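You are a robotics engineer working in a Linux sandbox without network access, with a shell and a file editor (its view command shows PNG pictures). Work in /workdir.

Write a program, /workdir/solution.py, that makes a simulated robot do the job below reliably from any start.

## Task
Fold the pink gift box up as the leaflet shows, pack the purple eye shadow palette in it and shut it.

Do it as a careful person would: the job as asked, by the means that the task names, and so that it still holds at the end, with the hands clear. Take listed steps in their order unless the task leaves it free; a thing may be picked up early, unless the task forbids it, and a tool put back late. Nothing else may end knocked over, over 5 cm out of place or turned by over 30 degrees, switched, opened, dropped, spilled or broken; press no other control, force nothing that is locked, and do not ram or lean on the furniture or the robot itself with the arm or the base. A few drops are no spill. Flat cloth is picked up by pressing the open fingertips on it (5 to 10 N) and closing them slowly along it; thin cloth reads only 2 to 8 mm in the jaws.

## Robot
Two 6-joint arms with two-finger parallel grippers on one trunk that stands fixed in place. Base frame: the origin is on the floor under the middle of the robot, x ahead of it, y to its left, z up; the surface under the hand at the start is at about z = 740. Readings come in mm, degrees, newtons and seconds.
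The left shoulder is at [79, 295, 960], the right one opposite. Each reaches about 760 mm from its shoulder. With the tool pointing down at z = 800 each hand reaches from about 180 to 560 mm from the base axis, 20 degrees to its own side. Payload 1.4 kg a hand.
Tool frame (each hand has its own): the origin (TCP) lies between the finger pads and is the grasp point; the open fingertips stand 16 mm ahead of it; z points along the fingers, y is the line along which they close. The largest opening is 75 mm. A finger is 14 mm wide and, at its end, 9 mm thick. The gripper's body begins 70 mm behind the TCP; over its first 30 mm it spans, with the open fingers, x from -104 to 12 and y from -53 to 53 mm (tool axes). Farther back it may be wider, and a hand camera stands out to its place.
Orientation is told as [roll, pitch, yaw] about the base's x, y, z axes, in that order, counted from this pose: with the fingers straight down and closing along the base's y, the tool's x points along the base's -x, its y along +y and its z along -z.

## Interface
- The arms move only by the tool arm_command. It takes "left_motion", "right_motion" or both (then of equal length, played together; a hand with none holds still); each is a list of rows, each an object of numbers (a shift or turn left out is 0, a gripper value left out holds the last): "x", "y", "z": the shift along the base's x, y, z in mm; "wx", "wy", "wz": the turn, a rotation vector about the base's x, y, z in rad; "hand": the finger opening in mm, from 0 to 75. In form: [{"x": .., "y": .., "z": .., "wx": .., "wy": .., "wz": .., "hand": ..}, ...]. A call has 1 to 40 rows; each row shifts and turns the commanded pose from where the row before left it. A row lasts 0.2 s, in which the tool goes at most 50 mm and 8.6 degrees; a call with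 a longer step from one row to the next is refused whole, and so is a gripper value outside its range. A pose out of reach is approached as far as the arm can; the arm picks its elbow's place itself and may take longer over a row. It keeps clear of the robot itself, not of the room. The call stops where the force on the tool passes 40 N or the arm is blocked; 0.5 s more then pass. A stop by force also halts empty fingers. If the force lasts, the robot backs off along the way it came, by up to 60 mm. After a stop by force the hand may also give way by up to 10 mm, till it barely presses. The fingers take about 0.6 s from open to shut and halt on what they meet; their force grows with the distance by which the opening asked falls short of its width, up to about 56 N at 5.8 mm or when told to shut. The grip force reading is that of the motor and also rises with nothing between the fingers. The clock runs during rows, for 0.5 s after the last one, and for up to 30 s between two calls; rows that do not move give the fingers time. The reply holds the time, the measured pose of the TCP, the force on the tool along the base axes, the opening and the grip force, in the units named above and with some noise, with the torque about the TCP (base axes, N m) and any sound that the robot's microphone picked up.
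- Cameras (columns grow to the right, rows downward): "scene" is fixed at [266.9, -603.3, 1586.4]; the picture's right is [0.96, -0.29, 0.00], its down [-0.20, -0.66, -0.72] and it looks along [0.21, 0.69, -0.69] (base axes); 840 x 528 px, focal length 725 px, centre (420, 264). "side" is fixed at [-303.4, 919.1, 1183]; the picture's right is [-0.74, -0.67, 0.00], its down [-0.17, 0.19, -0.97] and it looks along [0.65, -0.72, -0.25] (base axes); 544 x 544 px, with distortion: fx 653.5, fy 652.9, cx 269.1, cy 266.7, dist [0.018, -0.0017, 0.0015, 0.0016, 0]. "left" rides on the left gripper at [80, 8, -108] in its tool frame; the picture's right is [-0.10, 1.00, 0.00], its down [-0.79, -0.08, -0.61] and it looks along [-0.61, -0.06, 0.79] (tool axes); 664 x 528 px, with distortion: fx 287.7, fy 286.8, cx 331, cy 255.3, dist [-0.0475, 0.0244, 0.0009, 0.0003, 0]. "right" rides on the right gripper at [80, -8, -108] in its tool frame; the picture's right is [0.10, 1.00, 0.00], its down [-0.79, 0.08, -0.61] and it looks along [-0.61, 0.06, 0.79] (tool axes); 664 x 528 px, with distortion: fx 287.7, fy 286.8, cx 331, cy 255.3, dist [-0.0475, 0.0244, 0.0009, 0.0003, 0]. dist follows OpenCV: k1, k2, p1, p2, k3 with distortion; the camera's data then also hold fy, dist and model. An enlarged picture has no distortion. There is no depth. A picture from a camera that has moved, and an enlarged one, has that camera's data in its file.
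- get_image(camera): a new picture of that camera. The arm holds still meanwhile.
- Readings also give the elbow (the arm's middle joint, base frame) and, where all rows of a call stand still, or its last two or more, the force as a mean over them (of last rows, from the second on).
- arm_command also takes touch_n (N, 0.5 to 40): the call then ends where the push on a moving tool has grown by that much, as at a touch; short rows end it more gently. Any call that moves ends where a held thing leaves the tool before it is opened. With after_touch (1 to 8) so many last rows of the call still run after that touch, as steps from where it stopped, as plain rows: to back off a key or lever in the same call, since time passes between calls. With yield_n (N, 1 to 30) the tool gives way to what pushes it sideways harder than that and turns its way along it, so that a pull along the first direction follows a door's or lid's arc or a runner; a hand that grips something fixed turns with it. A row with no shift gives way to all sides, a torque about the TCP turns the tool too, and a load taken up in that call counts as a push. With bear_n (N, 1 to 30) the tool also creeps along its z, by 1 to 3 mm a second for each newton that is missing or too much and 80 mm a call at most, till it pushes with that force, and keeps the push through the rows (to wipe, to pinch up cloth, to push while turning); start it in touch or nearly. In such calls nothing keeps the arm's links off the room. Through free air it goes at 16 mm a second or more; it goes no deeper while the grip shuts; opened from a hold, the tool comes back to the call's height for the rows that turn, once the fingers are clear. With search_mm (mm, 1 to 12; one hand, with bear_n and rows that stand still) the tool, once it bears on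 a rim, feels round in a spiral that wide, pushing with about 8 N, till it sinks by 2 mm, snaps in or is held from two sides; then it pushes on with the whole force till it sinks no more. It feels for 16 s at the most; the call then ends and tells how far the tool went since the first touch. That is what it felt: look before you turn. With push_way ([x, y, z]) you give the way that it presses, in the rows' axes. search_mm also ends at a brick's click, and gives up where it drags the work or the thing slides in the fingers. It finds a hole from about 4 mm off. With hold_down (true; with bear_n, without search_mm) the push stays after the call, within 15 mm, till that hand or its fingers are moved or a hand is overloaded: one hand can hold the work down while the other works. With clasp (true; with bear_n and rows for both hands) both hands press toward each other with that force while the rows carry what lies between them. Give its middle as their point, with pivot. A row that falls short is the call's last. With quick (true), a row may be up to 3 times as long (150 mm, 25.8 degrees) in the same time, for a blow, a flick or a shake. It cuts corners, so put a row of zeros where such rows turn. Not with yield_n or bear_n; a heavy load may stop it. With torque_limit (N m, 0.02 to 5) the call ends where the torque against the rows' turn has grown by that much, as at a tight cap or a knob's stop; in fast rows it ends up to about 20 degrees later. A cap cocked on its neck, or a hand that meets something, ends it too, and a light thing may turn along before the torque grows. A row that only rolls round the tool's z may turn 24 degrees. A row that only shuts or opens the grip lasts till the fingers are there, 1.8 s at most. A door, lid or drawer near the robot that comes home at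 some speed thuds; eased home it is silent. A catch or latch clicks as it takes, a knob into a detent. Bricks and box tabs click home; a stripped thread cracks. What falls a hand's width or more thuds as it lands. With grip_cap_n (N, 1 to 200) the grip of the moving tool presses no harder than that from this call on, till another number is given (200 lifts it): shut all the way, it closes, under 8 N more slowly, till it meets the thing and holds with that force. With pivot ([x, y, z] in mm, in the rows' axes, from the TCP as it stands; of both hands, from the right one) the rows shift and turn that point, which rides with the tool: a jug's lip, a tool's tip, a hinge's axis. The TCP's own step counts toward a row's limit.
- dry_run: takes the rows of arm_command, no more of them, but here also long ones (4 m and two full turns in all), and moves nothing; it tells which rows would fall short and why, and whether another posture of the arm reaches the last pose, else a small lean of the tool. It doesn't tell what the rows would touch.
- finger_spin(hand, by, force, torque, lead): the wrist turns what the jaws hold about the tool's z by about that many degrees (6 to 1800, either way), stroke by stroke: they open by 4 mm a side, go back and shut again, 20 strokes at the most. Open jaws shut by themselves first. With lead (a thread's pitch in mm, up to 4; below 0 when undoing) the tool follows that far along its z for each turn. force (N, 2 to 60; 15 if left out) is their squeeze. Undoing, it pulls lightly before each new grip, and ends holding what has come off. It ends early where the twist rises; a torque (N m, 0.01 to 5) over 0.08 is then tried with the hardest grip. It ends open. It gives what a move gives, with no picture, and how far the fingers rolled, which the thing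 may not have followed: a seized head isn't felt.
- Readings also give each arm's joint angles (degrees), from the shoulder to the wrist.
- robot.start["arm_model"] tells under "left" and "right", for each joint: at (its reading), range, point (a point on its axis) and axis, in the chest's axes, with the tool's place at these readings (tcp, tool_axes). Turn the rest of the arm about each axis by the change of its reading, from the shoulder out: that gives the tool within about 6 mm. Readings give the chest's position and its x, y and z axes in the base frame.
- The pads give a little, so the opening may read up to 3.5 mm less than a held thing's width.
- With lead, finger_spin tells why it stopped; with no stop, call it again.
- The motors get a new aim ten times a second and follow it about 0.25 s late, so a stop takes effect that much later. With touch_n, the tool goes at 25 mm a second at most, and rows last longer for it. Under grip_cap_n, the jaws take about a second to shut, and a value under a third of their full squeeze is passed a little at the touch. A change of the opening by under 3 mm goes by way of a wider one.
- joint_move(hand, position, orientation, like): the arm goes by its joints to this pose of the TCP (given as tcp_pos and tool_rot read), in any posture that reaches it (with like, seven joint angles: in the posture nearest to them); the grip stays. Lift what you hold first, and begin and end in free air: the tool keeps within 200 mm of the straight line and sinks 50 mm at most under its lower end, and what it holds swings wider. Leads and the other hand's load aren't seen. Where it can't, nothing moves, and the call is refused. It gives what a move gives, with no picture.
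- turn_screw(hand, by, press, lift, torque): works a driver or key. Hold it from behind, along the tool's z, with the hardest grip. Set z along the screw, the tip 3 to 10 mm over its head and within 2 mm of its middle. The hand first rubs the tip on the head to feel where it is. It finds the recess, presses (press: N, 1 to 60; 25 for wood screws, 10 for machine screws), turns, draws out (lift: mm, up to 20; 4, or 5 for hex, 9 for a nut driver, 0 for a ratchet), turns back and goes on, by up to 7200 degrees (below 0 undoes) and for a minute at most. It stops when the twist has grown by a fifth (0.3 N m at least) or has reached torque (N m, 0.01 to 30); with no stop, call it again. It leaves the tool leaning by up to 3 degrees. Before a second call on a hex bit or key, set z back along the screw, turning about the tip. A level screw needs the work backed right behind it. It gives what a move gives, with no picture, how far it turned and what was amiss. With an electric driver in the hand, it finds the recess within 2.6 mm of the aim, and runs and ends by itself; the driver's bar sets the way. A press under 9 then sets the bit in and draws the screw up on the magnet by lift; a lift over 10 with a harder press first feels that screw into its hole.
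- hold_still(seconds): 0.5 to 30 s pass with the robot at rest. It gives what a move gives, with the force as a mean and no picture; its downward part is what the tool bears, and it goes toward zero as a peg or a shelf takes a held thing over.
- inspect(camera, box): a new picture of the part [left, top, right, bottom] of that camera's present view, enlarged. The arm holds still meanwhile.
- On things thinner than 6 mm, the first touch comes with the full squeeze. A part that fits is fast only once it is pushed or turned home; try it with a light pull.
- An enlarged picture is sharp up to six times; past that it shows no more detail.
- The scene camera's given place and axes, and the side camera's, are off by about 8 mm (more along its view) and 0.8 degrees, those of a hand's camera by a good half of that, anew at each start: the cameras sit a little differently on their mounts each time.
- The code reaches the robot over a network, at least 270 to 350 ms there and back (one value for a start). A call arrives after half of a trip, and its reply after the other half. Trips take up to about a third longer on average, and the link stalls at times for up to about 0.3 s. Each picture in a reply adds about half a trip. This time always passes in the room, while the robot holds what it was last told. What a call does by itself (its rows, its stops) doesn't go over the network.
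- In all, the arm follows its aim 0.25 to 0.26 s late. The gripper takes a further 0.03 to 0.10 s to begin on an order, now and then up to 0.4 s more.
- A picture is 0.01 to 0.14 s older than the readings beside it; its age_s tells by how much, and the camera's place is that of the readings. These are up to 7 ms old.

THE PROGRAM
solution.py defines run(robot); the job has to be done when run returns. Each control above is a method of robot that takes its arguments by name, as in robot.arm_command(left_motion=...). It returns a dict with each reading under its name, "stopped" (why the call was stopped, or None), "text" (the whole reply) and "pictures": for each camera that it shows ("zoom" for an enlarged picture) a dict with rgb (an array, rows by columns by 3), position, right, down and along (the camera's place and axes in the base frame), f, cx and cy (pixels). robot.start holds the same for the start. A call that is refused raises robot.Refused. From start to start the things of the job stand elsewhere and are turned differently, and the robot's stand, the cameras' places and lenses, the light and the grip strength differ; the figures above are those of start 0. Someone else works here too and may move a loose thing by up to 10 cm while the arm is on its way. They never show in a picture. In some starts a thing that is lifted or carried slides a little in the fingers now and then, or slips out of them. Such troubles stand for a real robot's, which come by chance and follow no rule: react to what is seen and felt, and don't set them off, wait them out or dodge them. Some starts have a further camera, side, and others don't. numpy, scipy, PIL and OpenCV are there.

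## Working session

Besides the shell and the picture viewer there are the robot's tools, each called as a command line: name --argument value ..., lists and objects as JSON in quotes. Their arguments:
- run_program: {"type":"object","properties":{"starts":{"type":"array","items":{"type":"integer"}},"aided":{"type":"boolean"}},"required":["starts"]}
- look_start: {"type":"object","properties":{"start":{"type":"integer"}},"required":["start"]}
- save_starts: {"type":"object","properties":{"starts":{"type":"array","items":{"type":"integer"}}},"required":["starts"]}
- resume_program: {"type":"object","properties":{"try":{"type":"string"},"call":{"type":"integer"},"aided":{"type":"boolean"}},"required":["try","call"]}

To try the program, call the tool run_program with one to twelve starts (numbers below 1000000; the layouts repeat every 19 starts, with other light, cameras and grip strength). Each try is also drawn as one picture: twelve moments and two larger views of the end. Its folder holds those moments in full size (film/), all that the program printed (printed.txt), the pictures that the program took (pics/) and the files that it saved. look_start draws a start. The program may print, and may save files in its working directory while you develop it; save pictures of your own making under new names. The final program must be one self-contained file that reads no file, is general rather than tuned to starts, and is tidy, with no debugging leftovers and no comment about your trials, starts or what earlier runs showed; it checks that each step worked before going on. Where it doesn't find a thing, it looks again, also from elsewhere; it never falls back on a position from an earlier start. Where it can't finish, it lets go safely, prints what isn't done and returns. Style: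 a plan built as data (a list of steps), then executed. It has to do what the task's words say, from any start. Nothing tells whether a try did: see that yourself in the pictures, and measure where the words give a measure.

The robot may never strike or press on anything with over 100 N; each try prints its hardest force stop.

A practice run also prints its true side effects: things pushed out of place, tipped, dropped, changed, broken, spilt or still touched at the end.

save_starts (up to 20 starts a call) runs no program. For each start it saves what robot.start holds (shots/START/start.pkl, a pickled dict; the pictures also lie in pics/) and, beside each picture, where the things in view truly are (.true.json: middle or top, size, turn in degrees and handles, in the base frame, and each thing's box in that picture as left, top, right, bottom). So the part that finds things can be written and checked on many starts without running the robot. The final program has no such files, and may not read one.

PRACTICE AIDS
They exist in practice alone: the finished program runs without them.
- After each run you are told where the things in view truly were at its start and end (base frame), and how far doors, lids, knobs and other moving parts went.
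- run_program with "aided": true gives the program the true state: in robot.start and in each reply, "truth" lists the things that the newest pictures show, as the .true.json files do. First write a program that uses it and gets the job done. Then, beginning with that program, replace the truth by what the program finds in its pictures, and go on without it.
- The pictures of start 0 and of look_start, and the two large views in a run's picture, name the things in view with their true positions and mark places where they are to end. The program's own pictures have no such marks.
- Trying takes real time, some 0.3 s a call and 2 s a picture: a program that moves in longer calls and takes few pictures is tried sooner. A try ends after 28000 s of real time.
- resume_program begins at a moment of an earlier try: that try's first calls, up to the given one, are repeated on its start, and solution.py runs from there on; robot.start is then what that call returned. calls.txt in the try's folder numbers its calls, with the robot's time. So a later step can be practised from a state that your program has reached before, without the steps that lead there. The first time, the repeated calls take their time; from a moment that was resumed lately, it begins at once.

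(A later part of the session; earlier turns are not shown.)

```bash
cd /workdir && cat core.py && cat dev.py
```

```text
import numpy as np, cv2, pickle, time
from scipy.spatial.transform import Rotation

HANDS = ("left", "right")
TABLE = 740.0


def vec(*a):
    return np.array(a, float)


def shift(x=0.0, y=0.0, z=0.0):
    T = np.eye(4)
    T[:3, 3] = x, y, z
    return T


def _turn(i, j, deg):
    T = np.eye(4)
    c, s = np.cos(np.radians(deg)), np.sin(np.radians(deg))
    T[i, i], T[i, j], T[j, i], T[j, j] = c, -s, s, c
    return T


def rx(deg):
    return _turn(1, 2, deg)


def ry(deg):
    return _turn(2, 0, deg)


def rz(deg):
    return _turn(0, 1, deg)


def twist(x):
    """Pose from a shift (mm) and a rotation vector (degrees)."""
    T = shift(*x[:3])
    T[:3, :3] = cv2.Rodrigues(np.radians(np.array(x[3:6], float)))[0]
    return T


def untwist(T):
    return np.r_[T[:3, 3], np.degrees(Rotation.from_matrix(T[:3, :3]).as_rotvec())]


def inv(T):
    I = np.eye(4)
    I[:3, :3] = T[:3, :3].T
    I[:3, 3] = -T[:3, :3].T @ T[:3, 3]
    return I


def apply(T, P):
    return np.asarray(P, float) @ T[:3, :3].T + T[:3, 3]


def gap(A, B):
    """Shift and turn, in the common outer frame, that lead from pose A to pose B."""
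    return np.r_[B[:3, 3] - A[:3, 3], untwist(B @ inv(A))[3:]]


def blend(A, B, u):
    d = gap(A, B) * u
    T = twist(np.r_[0, 0, 0, d[3:]]) @ A
    T[:3, 3] = A[:3, 3] + d[:3]
    return T


DOWN = ry(180)
TIP = shift(z=16)
LINKS = (20.0, 264.0, 252.2, 74.0)
ELBOW_BEND = 13.76
WRIST_TO_TIP = shift(44, 0, 166.3) @ TIP
Q_LOW, Q_HIGH = vec(-148, -88, 18, -88, -88, -118), vec(148, 118, 175, 88, 88, 118)
STIFFNESS = np.radians(vec(80, 80, 80, 10, 10, 10))
STICTION = vec(0.1, 0.3, 0.2, 0.2, 0.15, 0.15)
CAL_MEAN = np.r_[np.zeros(18), 0.05, 0.05, 0.15, 0.5, 0.5, 0.5]
CAL_SPREAD = np.r_[2, 2, 2, 4, 3, 4, 4, 4, 4, .5, .5, .5, 10, 10, 5, 1, 1, .5, .01, .08, .1, .2, .2, .01]


class Arm:
    def __init__(self, hand, start):
        self.hand, self.sign = hand, (-1 if hand == "left" else 1)
        self.root = shift(60, -300 * self.sign, 960)
        self.cal = CAL_MEAN.copy()
        along, right = vec(-0.609, 0.06 * self.sign, 0.791), vec(0.0975 * self.sign, 0.995, 0)
        along /= np.linalg.norm(along)
        right -= along * (right @ along)
        right /= np.linalg.norm(right)
        self.mount = shift(80, -8 * self.sign, -124)
        self.mount[:3, :3] = np.array([right, np.cross(along, right), along]).T
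        self.read(start)
        self.aim_q = self.q.copy()
        self.bias = np.zeros(6)
        self.drag = np.zeros(6)
        self.goal, self.push = self.pose(), np.zeros(6)
        self.opening = self.width

    def read(self, reply):
        h, j = self.hand, reply[self.hand + "_joint angles"]
        self.q = vec(self.sign * j[0], j[1], j[3], j[4], self.sign * (j[5] - 90), self.sign * j[6])
        r = reply[h + "_tool_rot"]
        q = self.solve(shift(*reply[h + "_tcp_pos"]) @ rz(r[2]) @ ry(r[1]) @ rx(r[0]) @ DOWN @ TIP)
        if q is not None and np.abs(q - self.q).max() < 0.5:
            self.q = (self.q + q) / 2
        self.width = reply[h + "_grip_width"]

    def resync(self):
        self.aim_q, self.drag = self.q.copy(), np.zeros(6)
        self.goal, self.push, self.opening = self.pose(), np.zeros(6), self.width + 0.01

    def chain(self, q):
        steps = (rz(q[0]), shift(LINKS[0]) @ ry(q[1]), shift(z=LINKS[1]) @ ry(q[2] - ELBOW_BEND),
                 shift(z=LINKS[2]) @ ry(q[3] + ELBOW_BEND), shift(z=LINKS[3]) @ rx(q[4]), rz(q[5]), WRIST_TO_TIP)
        frames = [self.root]
        for step in steps:
            frames.append(frames[-1] @ step)
        return np.array(frames[1:])

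    def solve(self, T):
        w = (inv(self.root) @ T @ inv(WRIST_TO_TIP))[:3, 3]
        heading = np.degrees(np.arctan2(w[1], w[0]))
        M = (rz(-heading) @ T)[:3, :3]
        pitch = np.arctan2(M[0, 2], M[2, 2]) % (2 * np.pi)
        r, z = np.hypot(w[0], w[1]) - LINKS[0] - LINKS[3] * np.sin(pitch), w[2] - LINKS[3] * np.cos(pitch)
        c = (r * r + z * z - LINKS[1] ** 2 - LINKS[2] ** 2) / (2 * LINKS[1] * LINKS[2])
        if abs(c) > 1:
            return None
        elbow = np.arccos(c)
        shoulder = np.arctan2(r, z) - np.arctan2(LINKS[2] * np.sin(elbow), LINKS[1] + LINKS[2] * c)
        q = np.degrees(vec(0, shoulder, elbow, pitch - shoulder - elbow, -np.arcsin(M[1, 2]), np.arctan2(M[1, 0], M[1, 1])))
        return q + vec(heading, 0, ELBOW_BEND, -ELBOW_BEND, 0, 0)

    def levers(self, q):
        """Joint torques (N m) for each newton at the fingertips, and those of the arm's weight."""
        C = self.chain(q)
        P, axes = C[:, :3, 3], C[np.arange(6), :3, [2, 1, 1, 1, 0, 2]]
        centres = np.array([(P[1] + P[2]) / 2, (P[2] + P[3]) / 2, (P[3] + P[4]) / 2, P[4], P[4] + 70 * axes[5]])
        weights = -9.81 * np.triu(np.ones((6, 6)))[:, 1:] * vec(1.2, 1.0, 0.45, 0.4, 0.6)
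        arm = (weights[:, :, None] * (centres[None] - P[:6, None])).sum(1)
        return np.c_[np.cross(axes, P[6] - P[:6]), axes] / 1000, (axes[:, 0] * arm[:, 1] - axes[:, 1] * arm[:, 0]) / 1000

    def _slip(self, cal):
        return self.root @ twist(cal[12:18]) @ inv(self.root)

    def true_pose(self, q, torque, cal=None):
        cal = self.cal if cal is None else cal
        return self._slip(cal) @ self.chain(q + cal[:6] + cal[18:] * torque)[6]

    def pose(self):
        J, weight = self.levers(self.q)
        return self.true_pose(self.q, weight - self.load())

    def load(self):
        """Joint torques with which the arm pushes on things."""
        lag = self.aim_q - self.bias - self.q
        return (lag - np.clip(lag, -STICTION, STICTION)) * STIFFNESS

    def camera(self, cal=None):
        return self.mount @ twist((self.cal if cal is None else cal)[6:12])

    def plan(self, T, push):
        """Motor angles at which the fingertips truly are at T, and the aim that makes them push so."""
        q = self.solve(inv(self._slip(self.cal)) @ T)
        if q is None:
            return None, None
        J, weight = self.levers(q)
        q = q - self.cal[:6] - self.cal[18:] * (weight - J @ push)
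        return q, q + J @ push / STIFFNESS

    def margin(self, T, push=np.zeros(6)):
        q = self.plan(T, push)[1]
        return -99 if q is None else min((q - Q_LOW).min(), (Q_HIGH - q).min())

    def force(self):
        """Push of the fingertips, from how far the joints lag behind their aim."""
        J = self.levers(self.q)[0][:, :3]
        w = 1 / (STICTION * STIFFNESS + 0.03)
        return np.linalg.lstsq(J * w[:, None], (self.aim_q - self.bias - self.q) * STIFFNESS * w, rcond=None)[0]

    def wrench(self):
        return np.linalg.solve(self.levers(self.q)[0], (self.aim_q - self.bias - self.q) * STIFFNESS)


class Trouble(Exception):
    pass


class Way:
    """A way point of the fingertips."""
    def __init__(self, T, push=(0, 0, 0), opening=None, speed=60, at=None, moment=(0, 0, 0)):
        lever = np.zeros(3) if at is None else at - T[:3, 3]
        self.push = np.array(push, float) if len(push) == 6 else np.r_[push, np.cross(lever, push) + moment]
        self.T, self.opening, self.speed = T, opening, speed


class Body:
    def __init__(self, robot):
        self.robot = robot
        self.arms = {h: Arm(h, robot.start) for h in HANDS}
        self.reply = robot.start
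        self.heard = []

    def take(self, reply):
        self.reply = reply
        for arm in self.arms.values():
            arm.read(reply)

    def _track(self, arm, ways):
        out, T, push, opening = [], arm.goal, arm.push, arm.opening
        for way in ways:
            d = gap(T, way.T)
            end = opening if way.opening is None else way.opening
            n = int(np.ceil(max(1, np.linalg.norm(d[:3]) / (0.2 * way.speed), np.linalg.norm(d[3:]) / min(7, 0.07 * way.speed),
                                np.linalg.norm((way.push - push)[:3]) / 2.5, abs(end - opening) / (0.4 * way.speed))))
            out += [(blend(T, way.T, u), push + u * (way.push - push), opening + u * (end - opening)) for u in np.arange(1, n + 1) / n]
            T, push, opening = way.T, way.push, end
        return out

    def _rows(self, arm, track):
        rows, states = [], []
        last_q, aim, drag, opening = arm.plan(arm.goal, arm.push)[0], arm.aim_q, arm.drag, arm.opening
        for T, push, width in track:
            q, want = arm.plan(T, push)
            if q is None or (want < Q_LOW - 2).any() or (want > Q_HIGH - 1).any():
                raise Trouble("the %s arm cannot reach %s" % (arm.hand, T[:3, 3].round()))
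            drag = np.clip(drag + (q - last_q), -STICTION, STICTION)
            want = want + drag + arm.bias
            d = gap(arm.chain(aim)[6] @ inv(TIP), arm.chain(want)[6] @ inv(TIP))
            row = dict(zip(("x", "y", "z", "wx", "wy", "wz"), map(float, np.r_[d[:3], np.radians(d[3:])])))
            if abs(width - opening) >= 3 or (width in (0, 75) and width != opening):
                row["hand"] = opening = float(np.clip(width, 0, 75))
            rows.append(row)
            states.append((T, push, opening, want, drag))
            last_q, aim = q, want
        return rows, states

    def move(self, **ways):
        options = ways.pop("options", {})
        tracks = {h: self._track(self.arms[h], w) for h, w in ways.items()}
        n = max(map(len, tracks.values()))
        plans = {h: self._rows(self.arms[h], t + t[-1:] * (n - len(t))) for h, t in tracks.items()}
        for i in range(0, n, 40):
            self.take(self.robot.arm_command(**{h + "_motion": rows[i:i + 40] for h, (rows, _) in plans.items()}, **options))
            extra = [l for l in self.reply["text"].split("\n") if not l.startswith(("left_", "right_", "chest", "clock")) and "joints allow" not in l and "stops so far" not in l]
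            if extra:
                print("   NOTE", self.reply["clock"], extra)
            for h, (_, states) in plans.items():
                arm = self.arms[h]
                arm.goal, arm.push, arm.opening, arm.aim_q, arm.drag = states[min(i + 40, n) - 1]
            if self.reply["stopped"] or "short" in self.reply["text"]:
                for arm in self.arms.values():
                    arm.resync()
                return False
        return True

    def settle(self, hand, within=1.0, tries=3):
        """In free air: bring the fingertips to their goal in spite of the joints' friction."""
        arm = self.arms[hand]
        for _ in range(tries):
            if np.linalg.norm(gap(arm.pose(), arm.goal)[:3]) < within:
                break
            miss = arm.plan(arm.goal, arm.push)[0] - arm.q
            keep, arm.bias = arm.bias, arm.bias + miss
            self.move(**{hand: [Way(arm.goal, arm.push)]})
            arm.bias = keep
from see import *
np.set_printoptions(suppress=True,precision=1,linewidth=170)
SHORT={'pink gift box':'box','purple eye shadow palette':'pal','left side':'sideL','right side':'sideR','left front ear':'fearL','right front ear':'fearR','left back ear':'bearL','right back ear':'bearR','front wall':'front','wall top':'top','inner wall':'inner','back wall':'back','lid':'lid','lid flap':'flap','left lid wing':'wingL','right lid wing':'wingR'}
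class Spy:
    """wraps the robot and keeps the newest truth"""
    def __init__(s,robot): s._r=robot; s.start=robot.start; s.Refused=robot.Refused; s.T={}; s.clock=0; s.calls=0; s.states={}; s.things=None; s.note(robot.start)
    def note(s,r):
        s.clock=r.get('clock',s.clock)
        for t in r.get('truth',[]):
            n=SHORT.get(t['name']) or SHORT.get(t['name'].replace('pink gift box ',''))
            if n: s.T[n]=dict(t,at=s.clock)
    def __getattr__(s,n):
        def f(**k):
            s.snap(); r=getattr(s._r,n)(**k); s.note(r); s.calls+=1; return r
        return f
    def snap(s):
        if s.things:
            body,eyes=s.things
            s.states[s.calls]=pickle.dumps(({h:body.arms[h].__dict__ for h in HANDS},{k:v for k,v in eyes.__dict__.items() if k not in('body','robot')},s.T))
    def box(s): b=s.T['box']; return vec(*b['centre'][:2],b['yaw'])
    def ang(s,*ns): return ' '.join('%s=%s%s'%(n,s.T[n]['now'] if n in s.T else None,'' if n in s.T and s.T[n]['at']==s.clock else '?') for n in ns)
PARK={'left':shift(270,330,930)@DOWN,'right':shift(270,-330,930)@DOWN}
def quick_cal(body,eyes,n=8):
    rs=np.random.RandomState(1); c=apply(flat(eyes.box),[0,30,0])
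    body.move(**{h:[Way(PARK[h],speed=180)] for h in HANDS})
    for h in HANDS:
        arm=body.arms[h]; P=[]
        while len(P)<n:
            T=shift(*np.clip(c[:2]+rs.uniform(-70,70,2),[280,-100],[450,250]),rs.uniform(780,850))@rx(rs.uniform(-30,30))@ry(rs.uniform(-25,10))@rz(rs.uniform(-110,110))@DOWN
            cam=(T@arm.mount)[:3,3]
            if arm.margin(T)>10 and cam[2]>840 and cam[0]>230: P.append(T)
        P.sort(key=lambda T:arm.solve(T)[5])
        for T in P:
            body.move(**{h:[Way(T,speed=180,opening=75)]}); eyes.survey(h)
        body.move(**{h:[Way(PARK[h],speed=180)]})
    print('cal',eyes.calibrate().max().round(1),len(eyes.shots),eyes.box)
def save(name,body,eyes,extra=None):
    pickle.dump(({h:body.arms[h].__dict__ for h in HANDS},{k:v for k,v in eyes.__dict__.items() if k not in('body','robot')},extra),open(name+'.pkl','wb'))
    print('SAVED',name,'after call',body.robot.calls)
def load(path,body,eyes):
    a,e,extra=pickle.load(open(path,'rb'))
    for h in HANDS: body.arms[h].__dict__.update(a[h])
    for arm in body.arms.values(): arm.push=np.r_[arm.push,0,0,0][:6]
    eyes.__dict__.update(e); return extra

sind=lambda a:np.sin(np.radians(a)); cosd=lambda a:np.cos(np.radians(a))
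def session(f):
    def run(robot):
        robot=Spy(robot); body=Body(robot); eyes=Eyes(body)
        if robot.start['clock']>0:
            name,call=open('/workdir/resume.txt').read().split(); robot.calls=int(call)
            if name.startswith('008'): load('/workdir/runs/008_start7/cal.pkl',body,eyes)
            else:
                robot.states={k:v for k,v in pickle.load(open('/workdir/runs/%s/states.pkl'%name,'rb')).items() if k<=robot.calls}
                a,e,T=pickle.loads(robot.states[robot.calls]); eyes.__dict__.update(e); robot.T={**T,**robot.T}
                for h in HANDS: body.arms[h].__dict__.update(a[h])
        robot.things=body,eyes
        try: f(robot,body,eyes)
        finally: robot.snap(); pickle.dump(robot.states,open('states.pkl','wb'))
    return run
```

```bash
cd /workdir && cat vis.py && cat see.py && cat lab.py && cat solution.py && cat /tmp/t1.py
```

```text
import numpy as np, cv2
from scipy.optimize import least_squares
from xlib import *
ZB,ZT=0.7,2.3
def rv(w):
    return cv2.Rodrigues(np.asarray(w,float))[0]
def sym(*pts): return list(pts)+[(-x,y) for x,y in pts[::-1]]
def _panels():
    P={'base':(None,(0,0),(1,0),sym((76.5,-56.6),(76.5,56.6))),
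       'front':('base',(0,-56.6),(-1,0),sym((77.8,-99.7),(77.8,-60.5),(76.5,-56.6))),
       'top':('front',(0,-99.7),(-1,0),sym((74,-106.3),(74,-99.7))),
       'inner':('top',(0,-106.3),(-1,0),sym((70.7,-146.9),(74,-106.3))),
       'back':('base',(0,56.6),(1,0),sym((76.5,56.6),(76.5,99.4))),
       'lid':('back',(0,99.4),(1,0),sym((72.3,99.4),(72.3,202.5))),
       'flap':('lid',(0,202.5),(1,0),sym((67,202.5),(55.2,236.7)))}
    for s,n in((1,'R'),(-1,'L')):
        m=lambda pts:[(s*x,y) for x,y in pts][::s]
        P['side'+n]=('base',(s*76.5,0),(0,-s),m([(76.5,-53.2),(119.5,-53.2),(119.5,53.2),(76.5,53.2)]))
        P['fear'+n]=('side'+n,(0,-53.2),(-1,0),m([(79.7,-108.8),(107.7,-108.8),(118,-89),(118,-53.2),(79.7,-53.2)]))
        P['bear'+n]=('side'+n,(0,53.2),(1,0),m([(79.7,53.2),(118,53.2),(118,83),(107.3,103.2),(79.7,103.2)]))
        P['wing'+n]=('lid',(s*72,0),(0,-s),m([(72,105.5),(78,106.5),(86.3,112.3),(97,125),(107,143.7),(107,181.8),(72,195)]))
        P['tab'+n]=('inner',(0,0),(1,0),m([(26,-149.9),(58,-149.9),(59.5,-146.9),(24.5,-146.9)]))
    return P
PANELS=_panels(); NAMES=list(PANELS)
SLOTS=[[(s*24,-52),(s*60.3,-52),(s*60.3,-47.8),(s*24,-47.8)][::s] for s in(1,-1)]
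def frames(ang):
    """4x4 pose of each panel in the box's frame"""
    F={}
    for n,(par,pt,ax,_) in PANELS.items():
        T=np.eye(4); a=ang.get(n,0.)
        if a:
            R=rv(np.radians(a)*A(ax[0],ax[1],0)); o=A(pt[0],pt[1],1.5); T[:3,:3]=R; T[:3,3]=o-R@o
        F[n]=T if par is None else F[par]@T
    return np.array([F[n] for n in NAMES])
def _planes(poly):
    p=np.array(poly,float); d=np.roll(p,-1,0)-p; n=np.c_[d[:,1],-d[:,0]]/np.linalg.norm(d,axis=1)[:,None]
    return np.vstack([np.c_[n,0*n[:,0]],[0,0,1],[0,0,-1]]),np.r_[(n*p).sum(1),ZT,-ZB]
PLANES=[_planes(PANELS[n][3]) for n in NAMES]
def cast(F,o,d):
    """first panel hit by rays o+t*d (box frame): distance, panel, face"""
    best=np.full(len(d),np.inf); who=np.full(len(d),-1); face=who.copy()
    for i,(N,c) in enumerate(PLANES):
        R,t=F[i,:3,:3],F[i,:3,3]; ol=(o-t)@R; den=d@(R@N.T); num=c-N@ol
        den=np.where(np.abs(den)<1e-9,1e-9,den); tt=num/den
        ent=np.where(den<0,tt,-np.inf); tin=ent.max(1); tout=np.where(den>0,tt,np.inf).min(1)
        hit=(tin<tout)&(tin>0)&(tin<best)
        if i==0:
            q=ol+(d@R)*np.where(hit,tin,0)[:,None]; q2=ol+(d@R)*np.where(hit,tout,0)[:,None]
            ins=lambda q:(np.abs(np.abs(q[:,0])-42.15)<18.15)&(np.abs(q[:,1]+49.9)<2.1)
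            hit&=~(ins(q)&ins(q2))
        best[hit]=tin[hit]; who[hit]=i; face[hit]=ent.argmax(1)[hit]
    return best,who,face
def _samples(step=5):
    out=[]
    for i,n in enumerate(NAMES):
        for poly in [PANELS[n][3]]+(SLOTS if i==0 else []):
            p=np.array(poly,float)
            for a,b in zip(p,np.roll(p,-1,0)):
                L=np.linalg.norm(b-a); k=max(1,int(round(L/step)))
                for u in (np.arange(k)+.5)/k:
                    for z in(ZB,ZT): out.append((i,*(a+u*(b-a)),z,*((b-a)/L),0))
    out=np.array(out); return out[:,0].astype(int),out[:,1:4],out[:,4:]
SP,SX,SD=_samples()
class View:
    def __init__(s,pic):
        s.f=A(pic['f'],pic.get('fy',pic['f'])); s.c=A(pic['cx'],pic['cy']); im=pic['rgb']
        if 'dist' in pic:
            K=np.array([[s.f[0],0,s.c[0]],[0,s.f[1],s.c[1]],[0,0,1]]); im=cv2.undistort(im,K,np.array(pic['dist'],float))
        s.rgb=im; s.R=np.array([pic['right'],pic['down'],pic['along']],float).T; s.p=A(*pic['position'])
        u,_,vt=np.linalg.svd(s.R); s.R=u@vt
        b=cv2.GaussianBlur(im.astype(np.float32),(0,0),0.7); L=np.log(b+6); s.L=L
        s.g=L[...,0]+L[...,2]-2*L[...,1]; s.rb=L[...,0]-L[...,2]; s.v=b.max(2)
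        S=np.clip((s.g-0.14)/0.2,-1,1); dark=np.clip((s.v-45)/25,0,1)
        s.S=np.where(S>0,S*np.clip((s.rb-0.02)/0.08,0,1)*np.maximum(dark,np.clip((s.g-0.25)/0.1,0,1)),S*np.clip((s.v-60)/25,0,1)).astype(np.float32)
    def proj(s,Pc): return s.c+s.f*Pc[...,:2]/Pc[...,2:]
    def rays(s,uv):
        d=np.c_[(uv-s.c)/s.f,np.ones(len(uv))]; return d/np.linalg.norm(d,axis=1)[:,None]
def samp(M,uv): return cv2.remap(M,uv[...,0].astype(np.float32),uv[...,1].astype(np.float32),cv2.INTER_LINEAR,borderValue=0)
def to_cam(F,R,p,idx,X): return (np.einsum('nij,nj->ni',F[idx,:3,:3],X)+F[idx,:3,3]-p)@R
def outline(v,F,R,p):
    """sample points on the outline of the box as seen by a camera at (R,p) in the box frame"""
    Pc=to_cam(F,R,p,SP,SX); k=np.where(Pc[:,2]>15)[0]; uv=v.proj(Pc[k]); h,w=v.S.shape
    ok=(uv[:,0]>4)&(uv[:,1]>4)&(uv[:,0]<w-5)&(uv[:,1]<h-5); k,uv=k[ok],uv[ok]
    t=v.proj(to_cam(F,R,p,SP[k],SX[k]+SD[k]*0.1))-uv; t/=np.linalg.norm(t,axis=1)[:,None]+1e-9; n=np.c_[t[:,1],-t[:,0]]
    hit=lambda e:cast(F,p,v.rays(uv+e*n)@R.T)[1]>=0
    a,b=hit(0.15),hit(-0.15); n[a]*=-1; ok=(a!=b)&~hit(3)&hit(-3)
    return k[ok],uv[ok],n[ok]
def match(v,uv,n,reach):
    e=np.arange(-reach-3,reach+3.1,0.5); prof=samp(v.S,uv[:,None]+e[None,:,None]*n[:,None])
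    cs=np.c_[np.zeros(len(uv)),np.cumsum(prof,1)]; j=np.arange(6,len(e)-6)
    ins=(cs[:,j]-cs[:,j-6])/6; out=(cs[:,j+7]-cs[:,j+1])/6
    sc=np.where((ins>0.35)&(out<-0.35),ins-out-0.3*np.abs(e[j])/reach,-9); b=sc.argmax(1); ok=sc.max(1)>0
    r=np.arange(len(uv)); w=prof[r[:,None],j[b][:,None]+np.arange(-5,6)]; hi=w[:,:3].max(1,keepdims=True); lo=w[:,-3:].min(1,keepdims=True)
    off=e[j[b]]-2.75+0.5*np.clip((w-lo)/(hi-lo+1e-6),0,1).sum(1)
    return ok,off
def fit(views,model,x0,sig,reaches=(30,15,8,4,3),mean=None):
    """model(x) -> (panel frames, [(R,p) of each view in the box frame])"""
    x=np.array(x0,float); mean=x.copy() if mean is None else mean; sig=np.array(sig,float)
    for reach in reaches:
        F,cams=model(x); C=[]; tot=0
        for v,(R,p) in zip(views,cams):
            k,uv,n=outline(v,F,R,p); tot+=len(k)
            if len(k): ok,off=match(v,uv,n,reach); C.append((k[ok],n[ok],((uv*n).sum(1)+off)[ok]))
            else: C.append((k,n,np.zeros(0)))
        def res(x):
            F,cams=model(x)
            return np.concatenate([(v.proj(to_cam(F,R,p,SP[k],SX[k]))*n).sum(1)-t for v,(R,p),(k,n,t) in zip(views,cams,C)])
        for it in range(4):
            r=res(x); J=np.array([(res(x+np.eye(len(x))[i]*sig[i]*1e-3)-r)*1e3 for i in range(len(x))]).T
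            c=max(0.8,reach/(2+2*it)); w=1/(1+(r/c)**2)/max(1.5,c)**2
            H=J.T@(J*w[:,None])+np.eye(len(x)); x=x-sig*np.linalg.solve(H,J.T@(w*r)+(x-mean)/sig)
    r=res(x)
    return x,dict(n=len(r),tot=tot,rms=float(np.sqrt(np.mean(np.minimum(r*r,4)))) if len(r) else 9,sd=sig*np.sqrt(np.diag(np.linalg.inv(H))),cov=np.linalg.inv(H)*np.outer(sig,sig),C=C,r=r)
def draw(v,F,R,p,scale=1):
    im=cv2.resize(np.ascontiguousarray(v.rgb[...,::-1]),None,fx=scale,fy=scale,interpolation=cv2.INTER_CUBIC)
    Pc=to_cam(F,R,p,SP,SX); k=Pc[:,2]>15; Pc=Pc[k]; d=np.linalg.norm(Pc,axis=1); t,_,_=cast(F,p,(Pc/d[:,None])@R.T)
    for u in v.proj(Pc[t>d-1.0]):
        if np.abs(u).max()<3000: cv2.circle(im,tuple(np.round((u+.5)*scale-.5).astype(int)),1,(0,255,0),-1)
    return im
from core import *
import vis
from vis import View, frames, fit, draw


def flat(p):
    return shift(p[0], p[1], TABLE) @ rz(p[2])


class Eyes:
    def __init__(self, body):
        self.body, self.robot = body, body.robot
        self.shots = []
        self.box = None

    def view(self, camera):
        return View(self.robot.get_image(camera=camera)["pictures"][camera])

    def survey(self, hand, loose=1.0):
        """Measure the hand camera's pose over the flat blank and keep it for the calibration."""
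        arm, v, F = self.body.arms[hand], self.view(hand), frames({})
        guess = inv(flat(self.box)) @ arm.pose() @ arm.camera()
        model = lambda x: (F, [((guess @ twist(x))[:3, :3], (guess @ twist(x))[:3, 3])])
        x, info = fit([v], model, np.zeros(6), vec(15, 15, 15, 4, 4, 4), (40, 30, 15, 8, 4, 3) if loose else (15, 8, 4, 3))
        good = info["n"] > 60 and info["rms"] < 0.7
        if good:
            W = np.linalg.inv(np.linalg.cholesky(info["cov"] + np.diag(vec(.5, .5, .5, .15, .15, .15) ** 2)))
            self.shots.append((hand, arm.q.copy(), arm.levers(arm.q)[1], guess @ twist(x), W))
        return good, x, info

    def calibrate(self):
        from scipy.optimize import least_squares
        arms, box0 = self.body.arms, self.box.copy()
        def split(x):
            return {h: CAL_MEAN + CAL_SPREAD * x[24 * i:24 * i + 24] for i, h in enumerate(HANDS)}, box0 + x[48:] * vec(20, 20, 5)
        def misses(x):
            cal, box = split(x)
            B = inv(flat(box))
            return [W @ untwist(inv(seen) @ B @ arms[h].true_pose(q, w, cal[h]) @ arms[h].camera(cal[h])) for h, q, w, seen, W in self.shots]
        x0 = np.r_[np.concatenate([(arms[h].cal - CAL_MEAN) / CAL_SPREAD for h in HANDS]), 0, 0, 0]
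        r = least_squares(lambda x: np.concatenate(misses(x) + [x]), x0, max_nfev=6)
        cal, self.box = split(r.x)
        for h in HANDS:
            arm = arms[h]
            q = arm.plan(arm.goal, arm.push)[0]
            arm.cal = cal[h]
            arm.goal = arm.true_pose(q, arm.levers(q)[1])
        return np.array([np.linalg.norm(m) for m in misses(r.x)])
"""my own small physics stand-in for the robot (development only)"""
import numpy as np, mujoco, cv2
from scipy.spatial.transform import Rotation as Rot
from core import *
import vis
LONG={'sideL':'left side','sideR':'right side','fearL':'left front ear','fearR':'right front ear','bearL':'left back ear','bearR':'right back ear','front':'front wall','top':'wall top','inner':'inner wall','back':'back wall','lid':'lid','flap':'lid flap','wingL':'left lid wing','wingR':'right lid wing'}
CREASE={'side':106,'fear':38,'bear':38,'front':153,'top':148,'inner':148,'back':153,'lid':145,'flap':134,'wing':90}
S=lambda *a:' '.join('%.6f'%(x/1000) for x in np.ravel(a))
def build(mu,mut,mup):
    assets=[]
    def mesh(n,pts): assets.append('<mesh name="%s" vertex="%s"/>'%(n,S(pts))); return n
    def panel(n,org):
        par,pt,ax,poly=vis.PANELS[n]; p=np.array(poly,float)
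        if n=='base': p=p*[.985,.98]
        if n[:4]=='side': p=p*[1,.99]
        o=vec(pt[0],pt[1],0)*(np.abs(np.array([ax[1],ax[0],0])))
        a=cv2.contourArea(p.astype(np.float32))
        pts=[(x-o[0],y-o[1],z) for x,y in p for z in(-1.5,1.5)]
        g='<geom name="%s" type="mesh" mesh="%s" mass="%f" class="card"/>'%(n,mesh(n,pts),a*0.55e-6)
        kids=''.join(panel(k,o) for k in vis.PANELS if vis.PANELS[k][0]==n and k[:3]!='tab')
        j='<freejoint name="box"/>' if par is None else '<joint name="%s" axis="%d %d 0" range="-60 180" stiffness="1" damping="%f" armature="2e-5"/>'%(n,*ax,3e-5*CREASE[n.rstrip('LR')])
        return '<body name="%s" pos="%s">%s%s%s</body>'%(n,S(o-org),j,g,kids)
    def arm(h):
        s=-1 if h=='left' else 1; fl=np.radians([.2,.6,.55,.6,.3,.25])*[80,80,80,10,10,10]*.6
        J=lambda i,ax,ref=0:'<joint name="%s%d" axis="%s" ref="%f" frictionloss="%f" damping="%f" armature="%f" solimpfriction=".999 .9999 .001" solreffriction=".004 1"/>'%(h,i,ax,ref,fl[i],[5,5,5,1.,1.,.6][i],[.03,.03,.03,.002,.002,.002][i])
        I=lambda m,z:'<inertial pos="0 0 %f" mass="%f" diaginertia=".002 .002 .001"/>'%(z,m)
        def finger(k,n):
            wedge=mesh(h+n,[(x,k*y,z) for z,xs,ys in((-14,(-7,7),(.6,8)),(-70,(-45,9),(.6,22))) for x in xs for y in ys])
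            return f'<body name="{h}{n}" gravcomp="1"><joint name="{h}{n}" type="slide" axis="0 {k} 0" range="-.003 .0378" damping="150" armature=".2"/><inertial pos="0 0 -.04" mass=".07" diaginertia="1e-4 1e-4 1e-4"/><geom name="{h}{n}pad" type="box" size="{S(7,1,16)}" pos="{S(0,k*1,-16.3)}" friction="{mup}" class="hand"/><geom name="{h}{n}tip" type="box" size="{S(7,3.8,16)}" pos="{S(0,k*4.4,-16)}" class="hand"/><geom name="{h}{n}wedge" type="mesh" mesh="{wedge}" class="hand"/></body>'
        hand=f'''<body name="{h}hand" pos="{S(44,0,182.3)}" gravcomp="1">{I(.4,-.11)}<geom name="{h}body" type="box" size="{S(58,50,15)}" pos="{S(-46,0,-101)}" class="hand"/><geom name="{h}motor" type="cylinder" size="{S(34,45)}" pos="{S(-44,0,-160)}" class="hand"/><geom name="{h}cam" type="box" size="{S(22,22,20)}" pos="{S(88,-8*s,-138)}" class="hand"/>{finger(1,'A')}{finger(-1,'B')}</body>'''
        b=lambda pos,j,i,inner,g='':'<body pos="%s" gravcomp="1">%s%s%s%s</body>'%(S(*pos),j,i,g,inner)
        cap=lambda L,r,n:f'<geom name="{h}{n}" type="capsule" fromto="0 0 0 0 0 {L/1000}" size="{r/1000}" class="hand"/>'
        return b((60,-300*s,960),J(0,'0 0 1'),I(.3,0),b((20,0,0),J(1,'0 1 0'),I(1.2,.13),b((0,0,264),J(2,'0 1 0',13.76),I(1,.12),b((0,0,252.2),J(3,'0 1 0',-13.76),I(.45,.04),b((0,0,74),J(4,'1 0 0'),I(.4,0),b((0,0,0),J(5,'0 0 1'),I(.1,.02),hand)),cap(74,35,'wrist')),cap(252,32,'fore'))))
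    box=panel('base',vec(0,0,0)); arms=arm('left').replace('class="hand"','class="handL"')+arm('right').replace('class="hand"','class="handR"')
    act=''.join(f'<position joint="{h}{i}" kp="{k}"/>' for h in HANDS for i,k in enumerate([80,80,80,10,10,10]))+''.join(f'<position joint="{h}A" kp="{2*2*9700}" forcerange="-112 112"/>' for h in HANDS)
    eq=''.join(f'<joint joint1="{h}A" joint2="{h}B" solref=".003 1" solimp=".99 .999 .001"/>' for h in HANDS)
    eq+=''.join(f'<joint name="latch{n}" joint1="{n}" polycoef="1.5708 0 0 0 0" active="false" solref=".01 1" solimp=".99 .999 .001"/>' for n in('front','top','inner'))
    return f'''<mujoco><option timestep=".001" cone="elliptic" impratio="10" integrator="implicitfast"/><default><geom solref=".003 1" solimp=".98 .999 .0005"/>
<default class="card"><geom friction="{mut}" contype="1" conaffinity="7"/></default><default class="handL"><geom friction="{mu}" contype="2" conaffinity="5" mass="0"/></default><default class="handR"><geom friction="{mu}" contype="4" conaffinity="3" mass="0"/></default></default>
<asset>{''.join(assets)}</asset><worldbody><geom name="table" type="plane" size="2 2 .1" pos="0 0 .74" friction="{mut}" conaffinity="7"/>{box}<body name="pal" pos="0.4 -0.6 .749"><freejoint name="pal"/><geom name="pal" type="box" size=".048 .027 .009" mass=".08" class="card"/></body>{arms}</worldbody><equality>{eq}</equality><actuator>{act}</actuator></mujoco>'''
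class Lab:
    class Refused(Exception): pass
    def __init__(s,box,ang={},k=0.0044,mu=.55,mut=.45,mup=.55,q0=None):
        s.m=m=mujoco.MjModel.from_xml_string(build(mu,mut,mup)); s.d=d=mujoco.MjData(m); s.names=list(LONG)
        s.ix=np.array([m.joint(n).qposadr[0] for n in s.names]); s.peak=np.array([ang[n]/.575+13 if ang.get(n) else 0. for n in s.names])
        for n in s.names: m.jnt_stiffness[m.joint(n).id]=k*CREASE[n.rstrip('LR')]; d.joint(n).qpos=np.radians(ang.get(n,0))
        s.place('box',box,741.5)
        s.arm={}; s.cmd={}; s.asked={h:75. for h in HANDS}; s.set=dict(s.asked); s.cap={h:200 for h in HANDS}; s.log=[]; s.latched=False; s.frames=[]; s.worst={}
        for i,h in enumerate(HANDS):
            a=Arm.__new__(Arm); a.root=shift(60,300 if h=='left' else -300,960); s.arm[h]=a
            s.cmd[h]=shift(280,330 if h=='left' else -330,930)@DOWN@inv(TIP); q=np.radians(a.solve(s.cmd[h]@TIP))
            for j in range(6): d.joint(h+str(j)).qpos=q[j]
            d.ctrl[6*i:6*i+6]=q; d.joint(h+'A').qpos=d.joint(h+'B').qpos=d.ctrl[12+i]=.0375
        s.run(.2); d.time=0; s.start=s.reply()
    def place(s,n,p,z): s.d.joint(n).qpos=np.r_[p[0]/1000,p[1]/1000,z/1000,np.cos(np.radians(p[2])/2),0,0,np.sin(np.radians(p[2])/2)]
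    def width(s,h): return 1000*float(s.d.joint(h+'A').qpos[0]+s.d.joint(h+'B').qpos[0])
    def q(s,h): return np.degrees([s.d.joint(h+str(j)).qpos[0] for j in range(6)])
    def angles(s): return dict(zip(s.names,np.degrees(s.d.qpos[s.ix])))
    def run(s,t,aims=None):
        d=s.d; n=int(round(t/.01)); c0=d.ctrl[:12].copy()
        for k in range(n):
            if aims is not None: d.ctrl[:12]=c0+(aims-c0)*(k+1)/n
            for i,h in enumerate(HANDS):
                w=s.width(h); tgt=s.asked[h] if s.asked[h]>0 else -4.; v=1.25 if s.cap[h]>60 or tgt>s.set[h] else .22
                s.set[h]=max(s.set[h]+np.clip(tgt-s.set[h],-v,v),w-min(s.cap[h],56)/9.7); d.ctrl[12+i]=s.set[h]/2000
            a=np.degrees(d.qpos[s.ix]); s.peak=np.maximum(s.peak,a); s.m.qpos_spring[s.ix]=np.radians(.575*np.maximum(s.peak-13,0))
            if not s.latched and a[6]>80 and abs(a[7]+a[8]-180)<6 and abs(a[7]-90)<25:
                s.latched=True; d.eq_active[2:5]=1; s.log.append('click')
            mujoco.mj_step(s.m,d,10)
    def contacts(s,least=.5):
        out={}; f=np.zeros(6)
        for i,c in enumerate(s.d.contact):
            mujoco.mj_contactForce(s.m,s.d,i,f); k=tuple(sorted((s.m.geom(c.geom1).name,s.m.geom(c.geom2).name))); out[k]=out.get(k,0)+f[0]
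        return {'-'.join(k).replace('left','l').replace('right','r'):round(v,1) for k,v in out.items() if v>least and not('table' in k and ('base' in k or 'pal' in k))}
    def pose(s,n):
        b=s.d.body(n); T=shift(*(b.xpos*1000)); T[:3,:3]=b.xmat.reshape(3,3); return T
    def reply(s):
        r=dict(stopped=None,text='\n'.join(s.log),clock=round(s.d.time,1),pictures={}); s.log=[]
        for i,h in enumerate(HANDS):
            q=s.q(h); g=-1 if h=='left' else 1; T=s.arm[h].chain(q)[6]@inv(TIP)
            r[h+'_joint angles']=[g*q[0],q[1],0,q[2],q[3],g*q[4]+90,g*q[5]]; r[h+'_tcp_pos']=list(T[:3,3])
            r[h+'_tool_rot']=list(Rot.from_matrix((T@inv(DOWN))[:3,:3]).as_euler('xyz',degrees=True)); r[h+'_grip_width']=max(0,s.width(h)); r[h+'_grasp_force']=max(0,-s.d.actuator_force[12+i]/2)
        yaw=lambda T:np.degrees(np.arctan2(T[1,0],T[0,0])); B=s.pose('base'); P=s.pose('pal')
        r['truth']=[dict(name='pink gift box',centre=B[:3,3],yaw=yaw(B),tilt=np.degrees(np.arccos(min(1,B[2,2])))),dict(name='purple eye shadow palette',centre=P[:3,3],yaw=yaw(P))]+[dict(name='pink gift box '+LONG[n],now=round(a,1)) for n,a in s.angles().items()]
        return r
    def arm_command(s,left_motion=None,right_motion=None,grip_cap_n=None,**k):
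        mo={'left':left_motion,'right':right_motion}
        for h in HANDS:
            if mo[h] and grip_cap_n: s.cap[h]=grip_cap_n
        for j in range(len(left_motion or right_motion)):
            aims=s.d.ctrl[:12].copy()
            for i,h in enumerate(HANDS):
                if not mo[h]: continue
                row=mo[h][j]; v=vec(*(row.get(c,0) for c in('x','y','z','wx','wy','wz')))
                if np.linalg.norm(v[:3])>50 or np.linalg.norm(v[3:])>np.radians(8.6): raise s.Refused('row too long %s'%row)
                T=twist(np.r_[0,0,0,np.degrees(v[3:])])@s.cmd[h]; T[:3,3]=s.cmd[h][:3,3]+v[:3]; s.cmd[h]=T
                aims[6*i:6*i+6]=np.radians(s.arm[h].solve(T@TIP)); s.asked[h]=row.get('hand',s.asked[h])
            s.run(.2,aims); s.watch()
        s.run(.4); s.watch(); return s.reply()
    def watch(s):
        for h in HANDS:
            lag=np.linalg.norm((s.arm[h].chain(s.q(h))[6]@inv(TIP))[:3,3]-s.cmd[h][:3,3])
            if lag>72 and not any('lag' in l for l in s.log): s.log.append('%s lag %.0f'%(h,lag))
        for k,v in s.contacts(.05).items():
            if any(w in k for w in('body','motor','cam','wrist','fore')) and k not in s.worst: s.worst[k]=v; s.log.append('HIT %s %s'%(k,v))
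        s.frames.append((s.d.time,s.d.qpos.copy(),s.angles(),s.contacts()))
    def hold_still(s,seconds): s.run(min(seconds,1)); return s.reply()
    def get_image(s,camera): return s.reply()
    def trace(s,names,t0=0,t1=1e9,every=1):
        for t,_,a,c in [f for f in s.frames if t0<=f[0]<=t1][::every]: print('%5.1f'%t,' '.join('%s=%.0f'%(n,a[n]) for n in names),' '.join('%s:%s'%kv for kv in c.items()))
    def picture(s,times,view,half=(110,70),scale=2,cols=4,out='/tmp/m.png'):
        """view: frame whose x is right and z up; parallel rays along its +y"""
        d=mujoco.MjData(s.m); ims=[]
        for t in times:
            f=min(s.frames,key=lambda f:abs(f[0]-t)); d.qpos[:]=f[1]; mujoco.mj_kinematics(s.m,d); polys=[]
            for g in range(s.m.ngeom):
                n=s.m.geom(g).name; ty=s.m.geom_type[g]; sz=s.m.geom_size[g]
                if ty==0: continue
                if ty==7: i=s.m.geom_dataid[g]; P=s.m.mesh_vert[s.m.mesh_vertadr[i]:][:s.m.mesh_vertnum[i]]
                elif ty==6: P=np.array([(x,y,z) for x in(-1,1) for y in(-1,1) for z in(-1,1)])*sz
                else: P=np.array([(sz[0]*np.cos(a),sz[0]*np.sin(a),z*sz[1]) for a in np.arange(8)*np.pi/4 for z in(-1,1)])
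                P=apply(inv(view),(P@d.geom_xmat[g].reshape(3,3).T+d.geom_xpos[g])*1000); polys.append((n,P))
            im=np.full((2*half[1]*scale,2*half[0]*scale,3),255,np.uint8)
            px=lambda P:np.round(np.c_[P[:,0]+half[0],2*half[1]-12-P[:,2]]*scale).astype(np.int32)
            for n,P in sorted(polys,key=lambda p:-p[1][:,1].mean()):
                col=(200,0,0) if n[:4]=='left' else (0,130,0) if n[:5]=='right' else (0,0,230) if n[-1] not in 'LR' else (200,120,230)
                cv2.polylines(im,[cv2.convexHull(px(P))],True,col,1,cv2.LINE_AA)
            cv2.putText(im,'%.1f'%f[0],(3,14),0,.45,(0,0,0),1); im[:,-1]=0; im[-1]=0; ims.append(im)
        while len(ims)%cols: ims.append(ims[0]*0+255)
        cv2.imwrite(out,np.vstack([np.hstack(ims[i:i+cols]) for i in range(0,len(ims),cols)]))
def lab(box,ang={},err=0,seed=0,**k):
    import dev
    sim=Lab(box,ang,**k); robot=dev.Spy(sim); body=Body(robot); rs=np.random.RandomState(seed)
    for a in body.arms.values():
        a.cal=np.zeros(24); a.cal[12:15]=rs.randn(3)*err; a.cal[3:6]=rs.randn(3)*err*.1; a.resync()
    return sim,robot,body
import sys; sys.path.insert(0,'/workdir')
from dev import *
@session
def run(robot,body,eyes):
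  eyes.view('scene'); L,R=body.arms['left'],body.arms['right']; off=eyes.box-robot.box()
  Bx=lambda:flat(robot.box()+off)@shift(z=-3.5); gf=lambda:body.reply['left_grasp_force']
  for name,turn,cap,P in (('sideL',180,20,23),('sideR',0,20,23)):
    hinge=lambda:Bx()@rz(turn)@shift(76.5,0,1.5)
    H=hinge()
    G=max((rz(90)@DOWN,rz(-90)@DOWN),key=lambda G:L.margin(H@G))
    def show(tag):
        T=inv(hinge())@L.pose(); W=L.wrench(); print(robot.calls,tag,T[:3,3],'tilt %.1f'%np.degrees(np.arcsin(T[0,2])),'F',H[:3,:3].T@L.force(),'M %.0f'%(H[:3,1]@W[3:]),'w %.1f g %.0f'%(L.width,gf()),robot.ang(name),robot.box())
    dn=lambda p,x=0:H[:3,:3]@vec(x,0,-p)
    at=lambda x,z=1.5:apply(H,[x,0,z])
    def span(a,t,w,z=1.5): return H@shift(a,0,z)@ry(-t)@shift(8+w/2)@G
    def hook(a,phi,s):
        E=vec(43*cosd(phi)+1.5*sind(phi)-a,43*sind(phi)-1.5*cosd(phi)-1.5); D=np.linalg.norm(E)
        return np.degrees(np.arctan2(E[1],E[0])-np.arcsin(s/D)),np.sqrt(D*D-s*s)-8
    def grab(a,w):
        body.move(left=[Way(span(a,-3,w,20),speed=100,opening=w),Way(span(a,-3,w,1),speed=30),Way(span(a,-3,w,1),dn(P),at=at(a+22))])
        body.move(left=[Way(span(a,-3,35-a),dn(P),opening=0,speed=300,at=at(a+22))]*3,options=dict(grip_cap_n=cap)); show('shut')
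    body.move(left=[Way(span(-30,-3,72,70),speed=150,opening=72)]); grab(-30,72)
    H=hinge(); a=35-L.width
    body.move(left=[Way(span(a,*hook(a,phi,0)),dn(P),at=at(a+2),speed=50) for phi in(3,15,28,38)]); show('lift')
    T=L.pose(); body.move(left=[Way(L.goal,L.push,opening=75,speed=300),Way(T,speed=100),Way(span(-32,0,75,20))]); show('free')
    H=hinge(); phi0=robot.T[name]['now']; s=43*sind(phi0)-1; grab(-32,75); H=hinge(); a0=35-L.width
    ways=[]
    for phi in (25,35,45,55,65,75,85,95,105):
        a=a0+(-14-a0)*np.clip((phi-20)/60,0,1); t,w=hook(a,phi,s+(phi-20)*0.22)
        ways.append(Way(span(a,t,w),dn(P-max(0,phi-60)/3),at=at(a+2),opening=max(w-3,0),speed=50))
    body.move(left=ways,options=dict(grip_cap_n=200)); show('roll')
    pin=lambda phi,r=16:H@ry(90-phi)@shift(z=r)@G
    body.move(left=[Way(pin(115),dn(5),opening=0)]); show('pinch')
    for phi,hold in (((120,0),(120,25),(145,0)) if turn else ((100,5),(100,30))):
        body.move(left=[Way(pin(phi),dn(5),opening=0)]); show('turn')
        if hold: body.take(robot.hold_still(seconds=hold)); show('held')
        back=0.575*(phi-13)+10
        body.move(left=[Way(pin(back),dn(1)),Way(pin(back),opening=50,speed=100)]); show('  free')
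        if hold: body.take(robot.hold_still(seconds=10)); show('  free')
        if phi<140 and hold<30: body.move(left=[Way(pin(back),opening=0,speed=100)])
    body.move(left=[Way(shift(z=50)@L.goal)]); eyes.view('scene'); show('free')
  print(robot.ang('sideL','sideR'))
import sys; sys.path.insert(0,'/workdir')
from lab import *; from dev import *
import time
sim,robot,body=lab((373,186,-96)); L=body.arms['left']; t0=time.time()
name,turn,cap,P='sideL',180,20,23
hinge=lambda:flat(robot.box())@rz(turn)@shift(76.5,0,1.5)
H=hinge(); G=max((rz(90)@DOWN,rz(-90)@DOWN),key=lambda G:L.margin(H@G))
def show(tag):
    T=inv(hinge())@L.pose(); print(robot.clock,tag,T[:3,3],'tilt %.1f'%np.degrees(np.arcsin(T[0,2])),'F',H[:3,:3].T@L.force(),'w %.1f g %.0f'%(L.width,body.reply['left_grasp_force']),robot.ang(name),robot.box(),sim.contacts())
dn=lambda p,x=0:H[:3,:3]@vec(x,0,-p)
at=lambda x,z=1.5:apply(H,[x,0,z])
def span(a,t,w,z=1.5): return H@shift(a,0,z)@ry(-t)@shift(8+w/2)@G
def hook(a,phi,s):
    E=vec(43*cosd(phi)+1.5*sind(phi)-a,43*sind(phi)-1.5*cosd(phi)-1.5); D=np.linalg.norm(E)
    return np.degrees(np.arctan2(E[1],E[0])-np.arcsin(s/D)),np.sqrt(D*D-s*s)-8
def grab(a,w):
    body.move(left=[Way(span(a,-3,w,20),speed=100,opening=w),Way(span(a,-3,w,1),speed=30),Way(span(a,-3,w,1),dn(P),at=at(a+22))]); show('down')
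    body.move(left=[Way(span(a,-3,35-a),dn(P),opening=0,speed=300,at=at(a+22))]*3,options=dict(grip_cap_n=cap)); show('shut')
body.move(left=[Way(span(-30,-3,72,70),speed=150,opening=72)]); grab(-30,72)
H=hinge(); a=35-L.width; t1=robot.clock
body.move(left=[Way(span(a,*hook(a,phi,0)),dn(P),at=at(a+2),speed=50) for phi in(3,15,28,38,52)]); show('lift')
sim.trace([name],t1); print(time.time()-t0,robot.clock)
```

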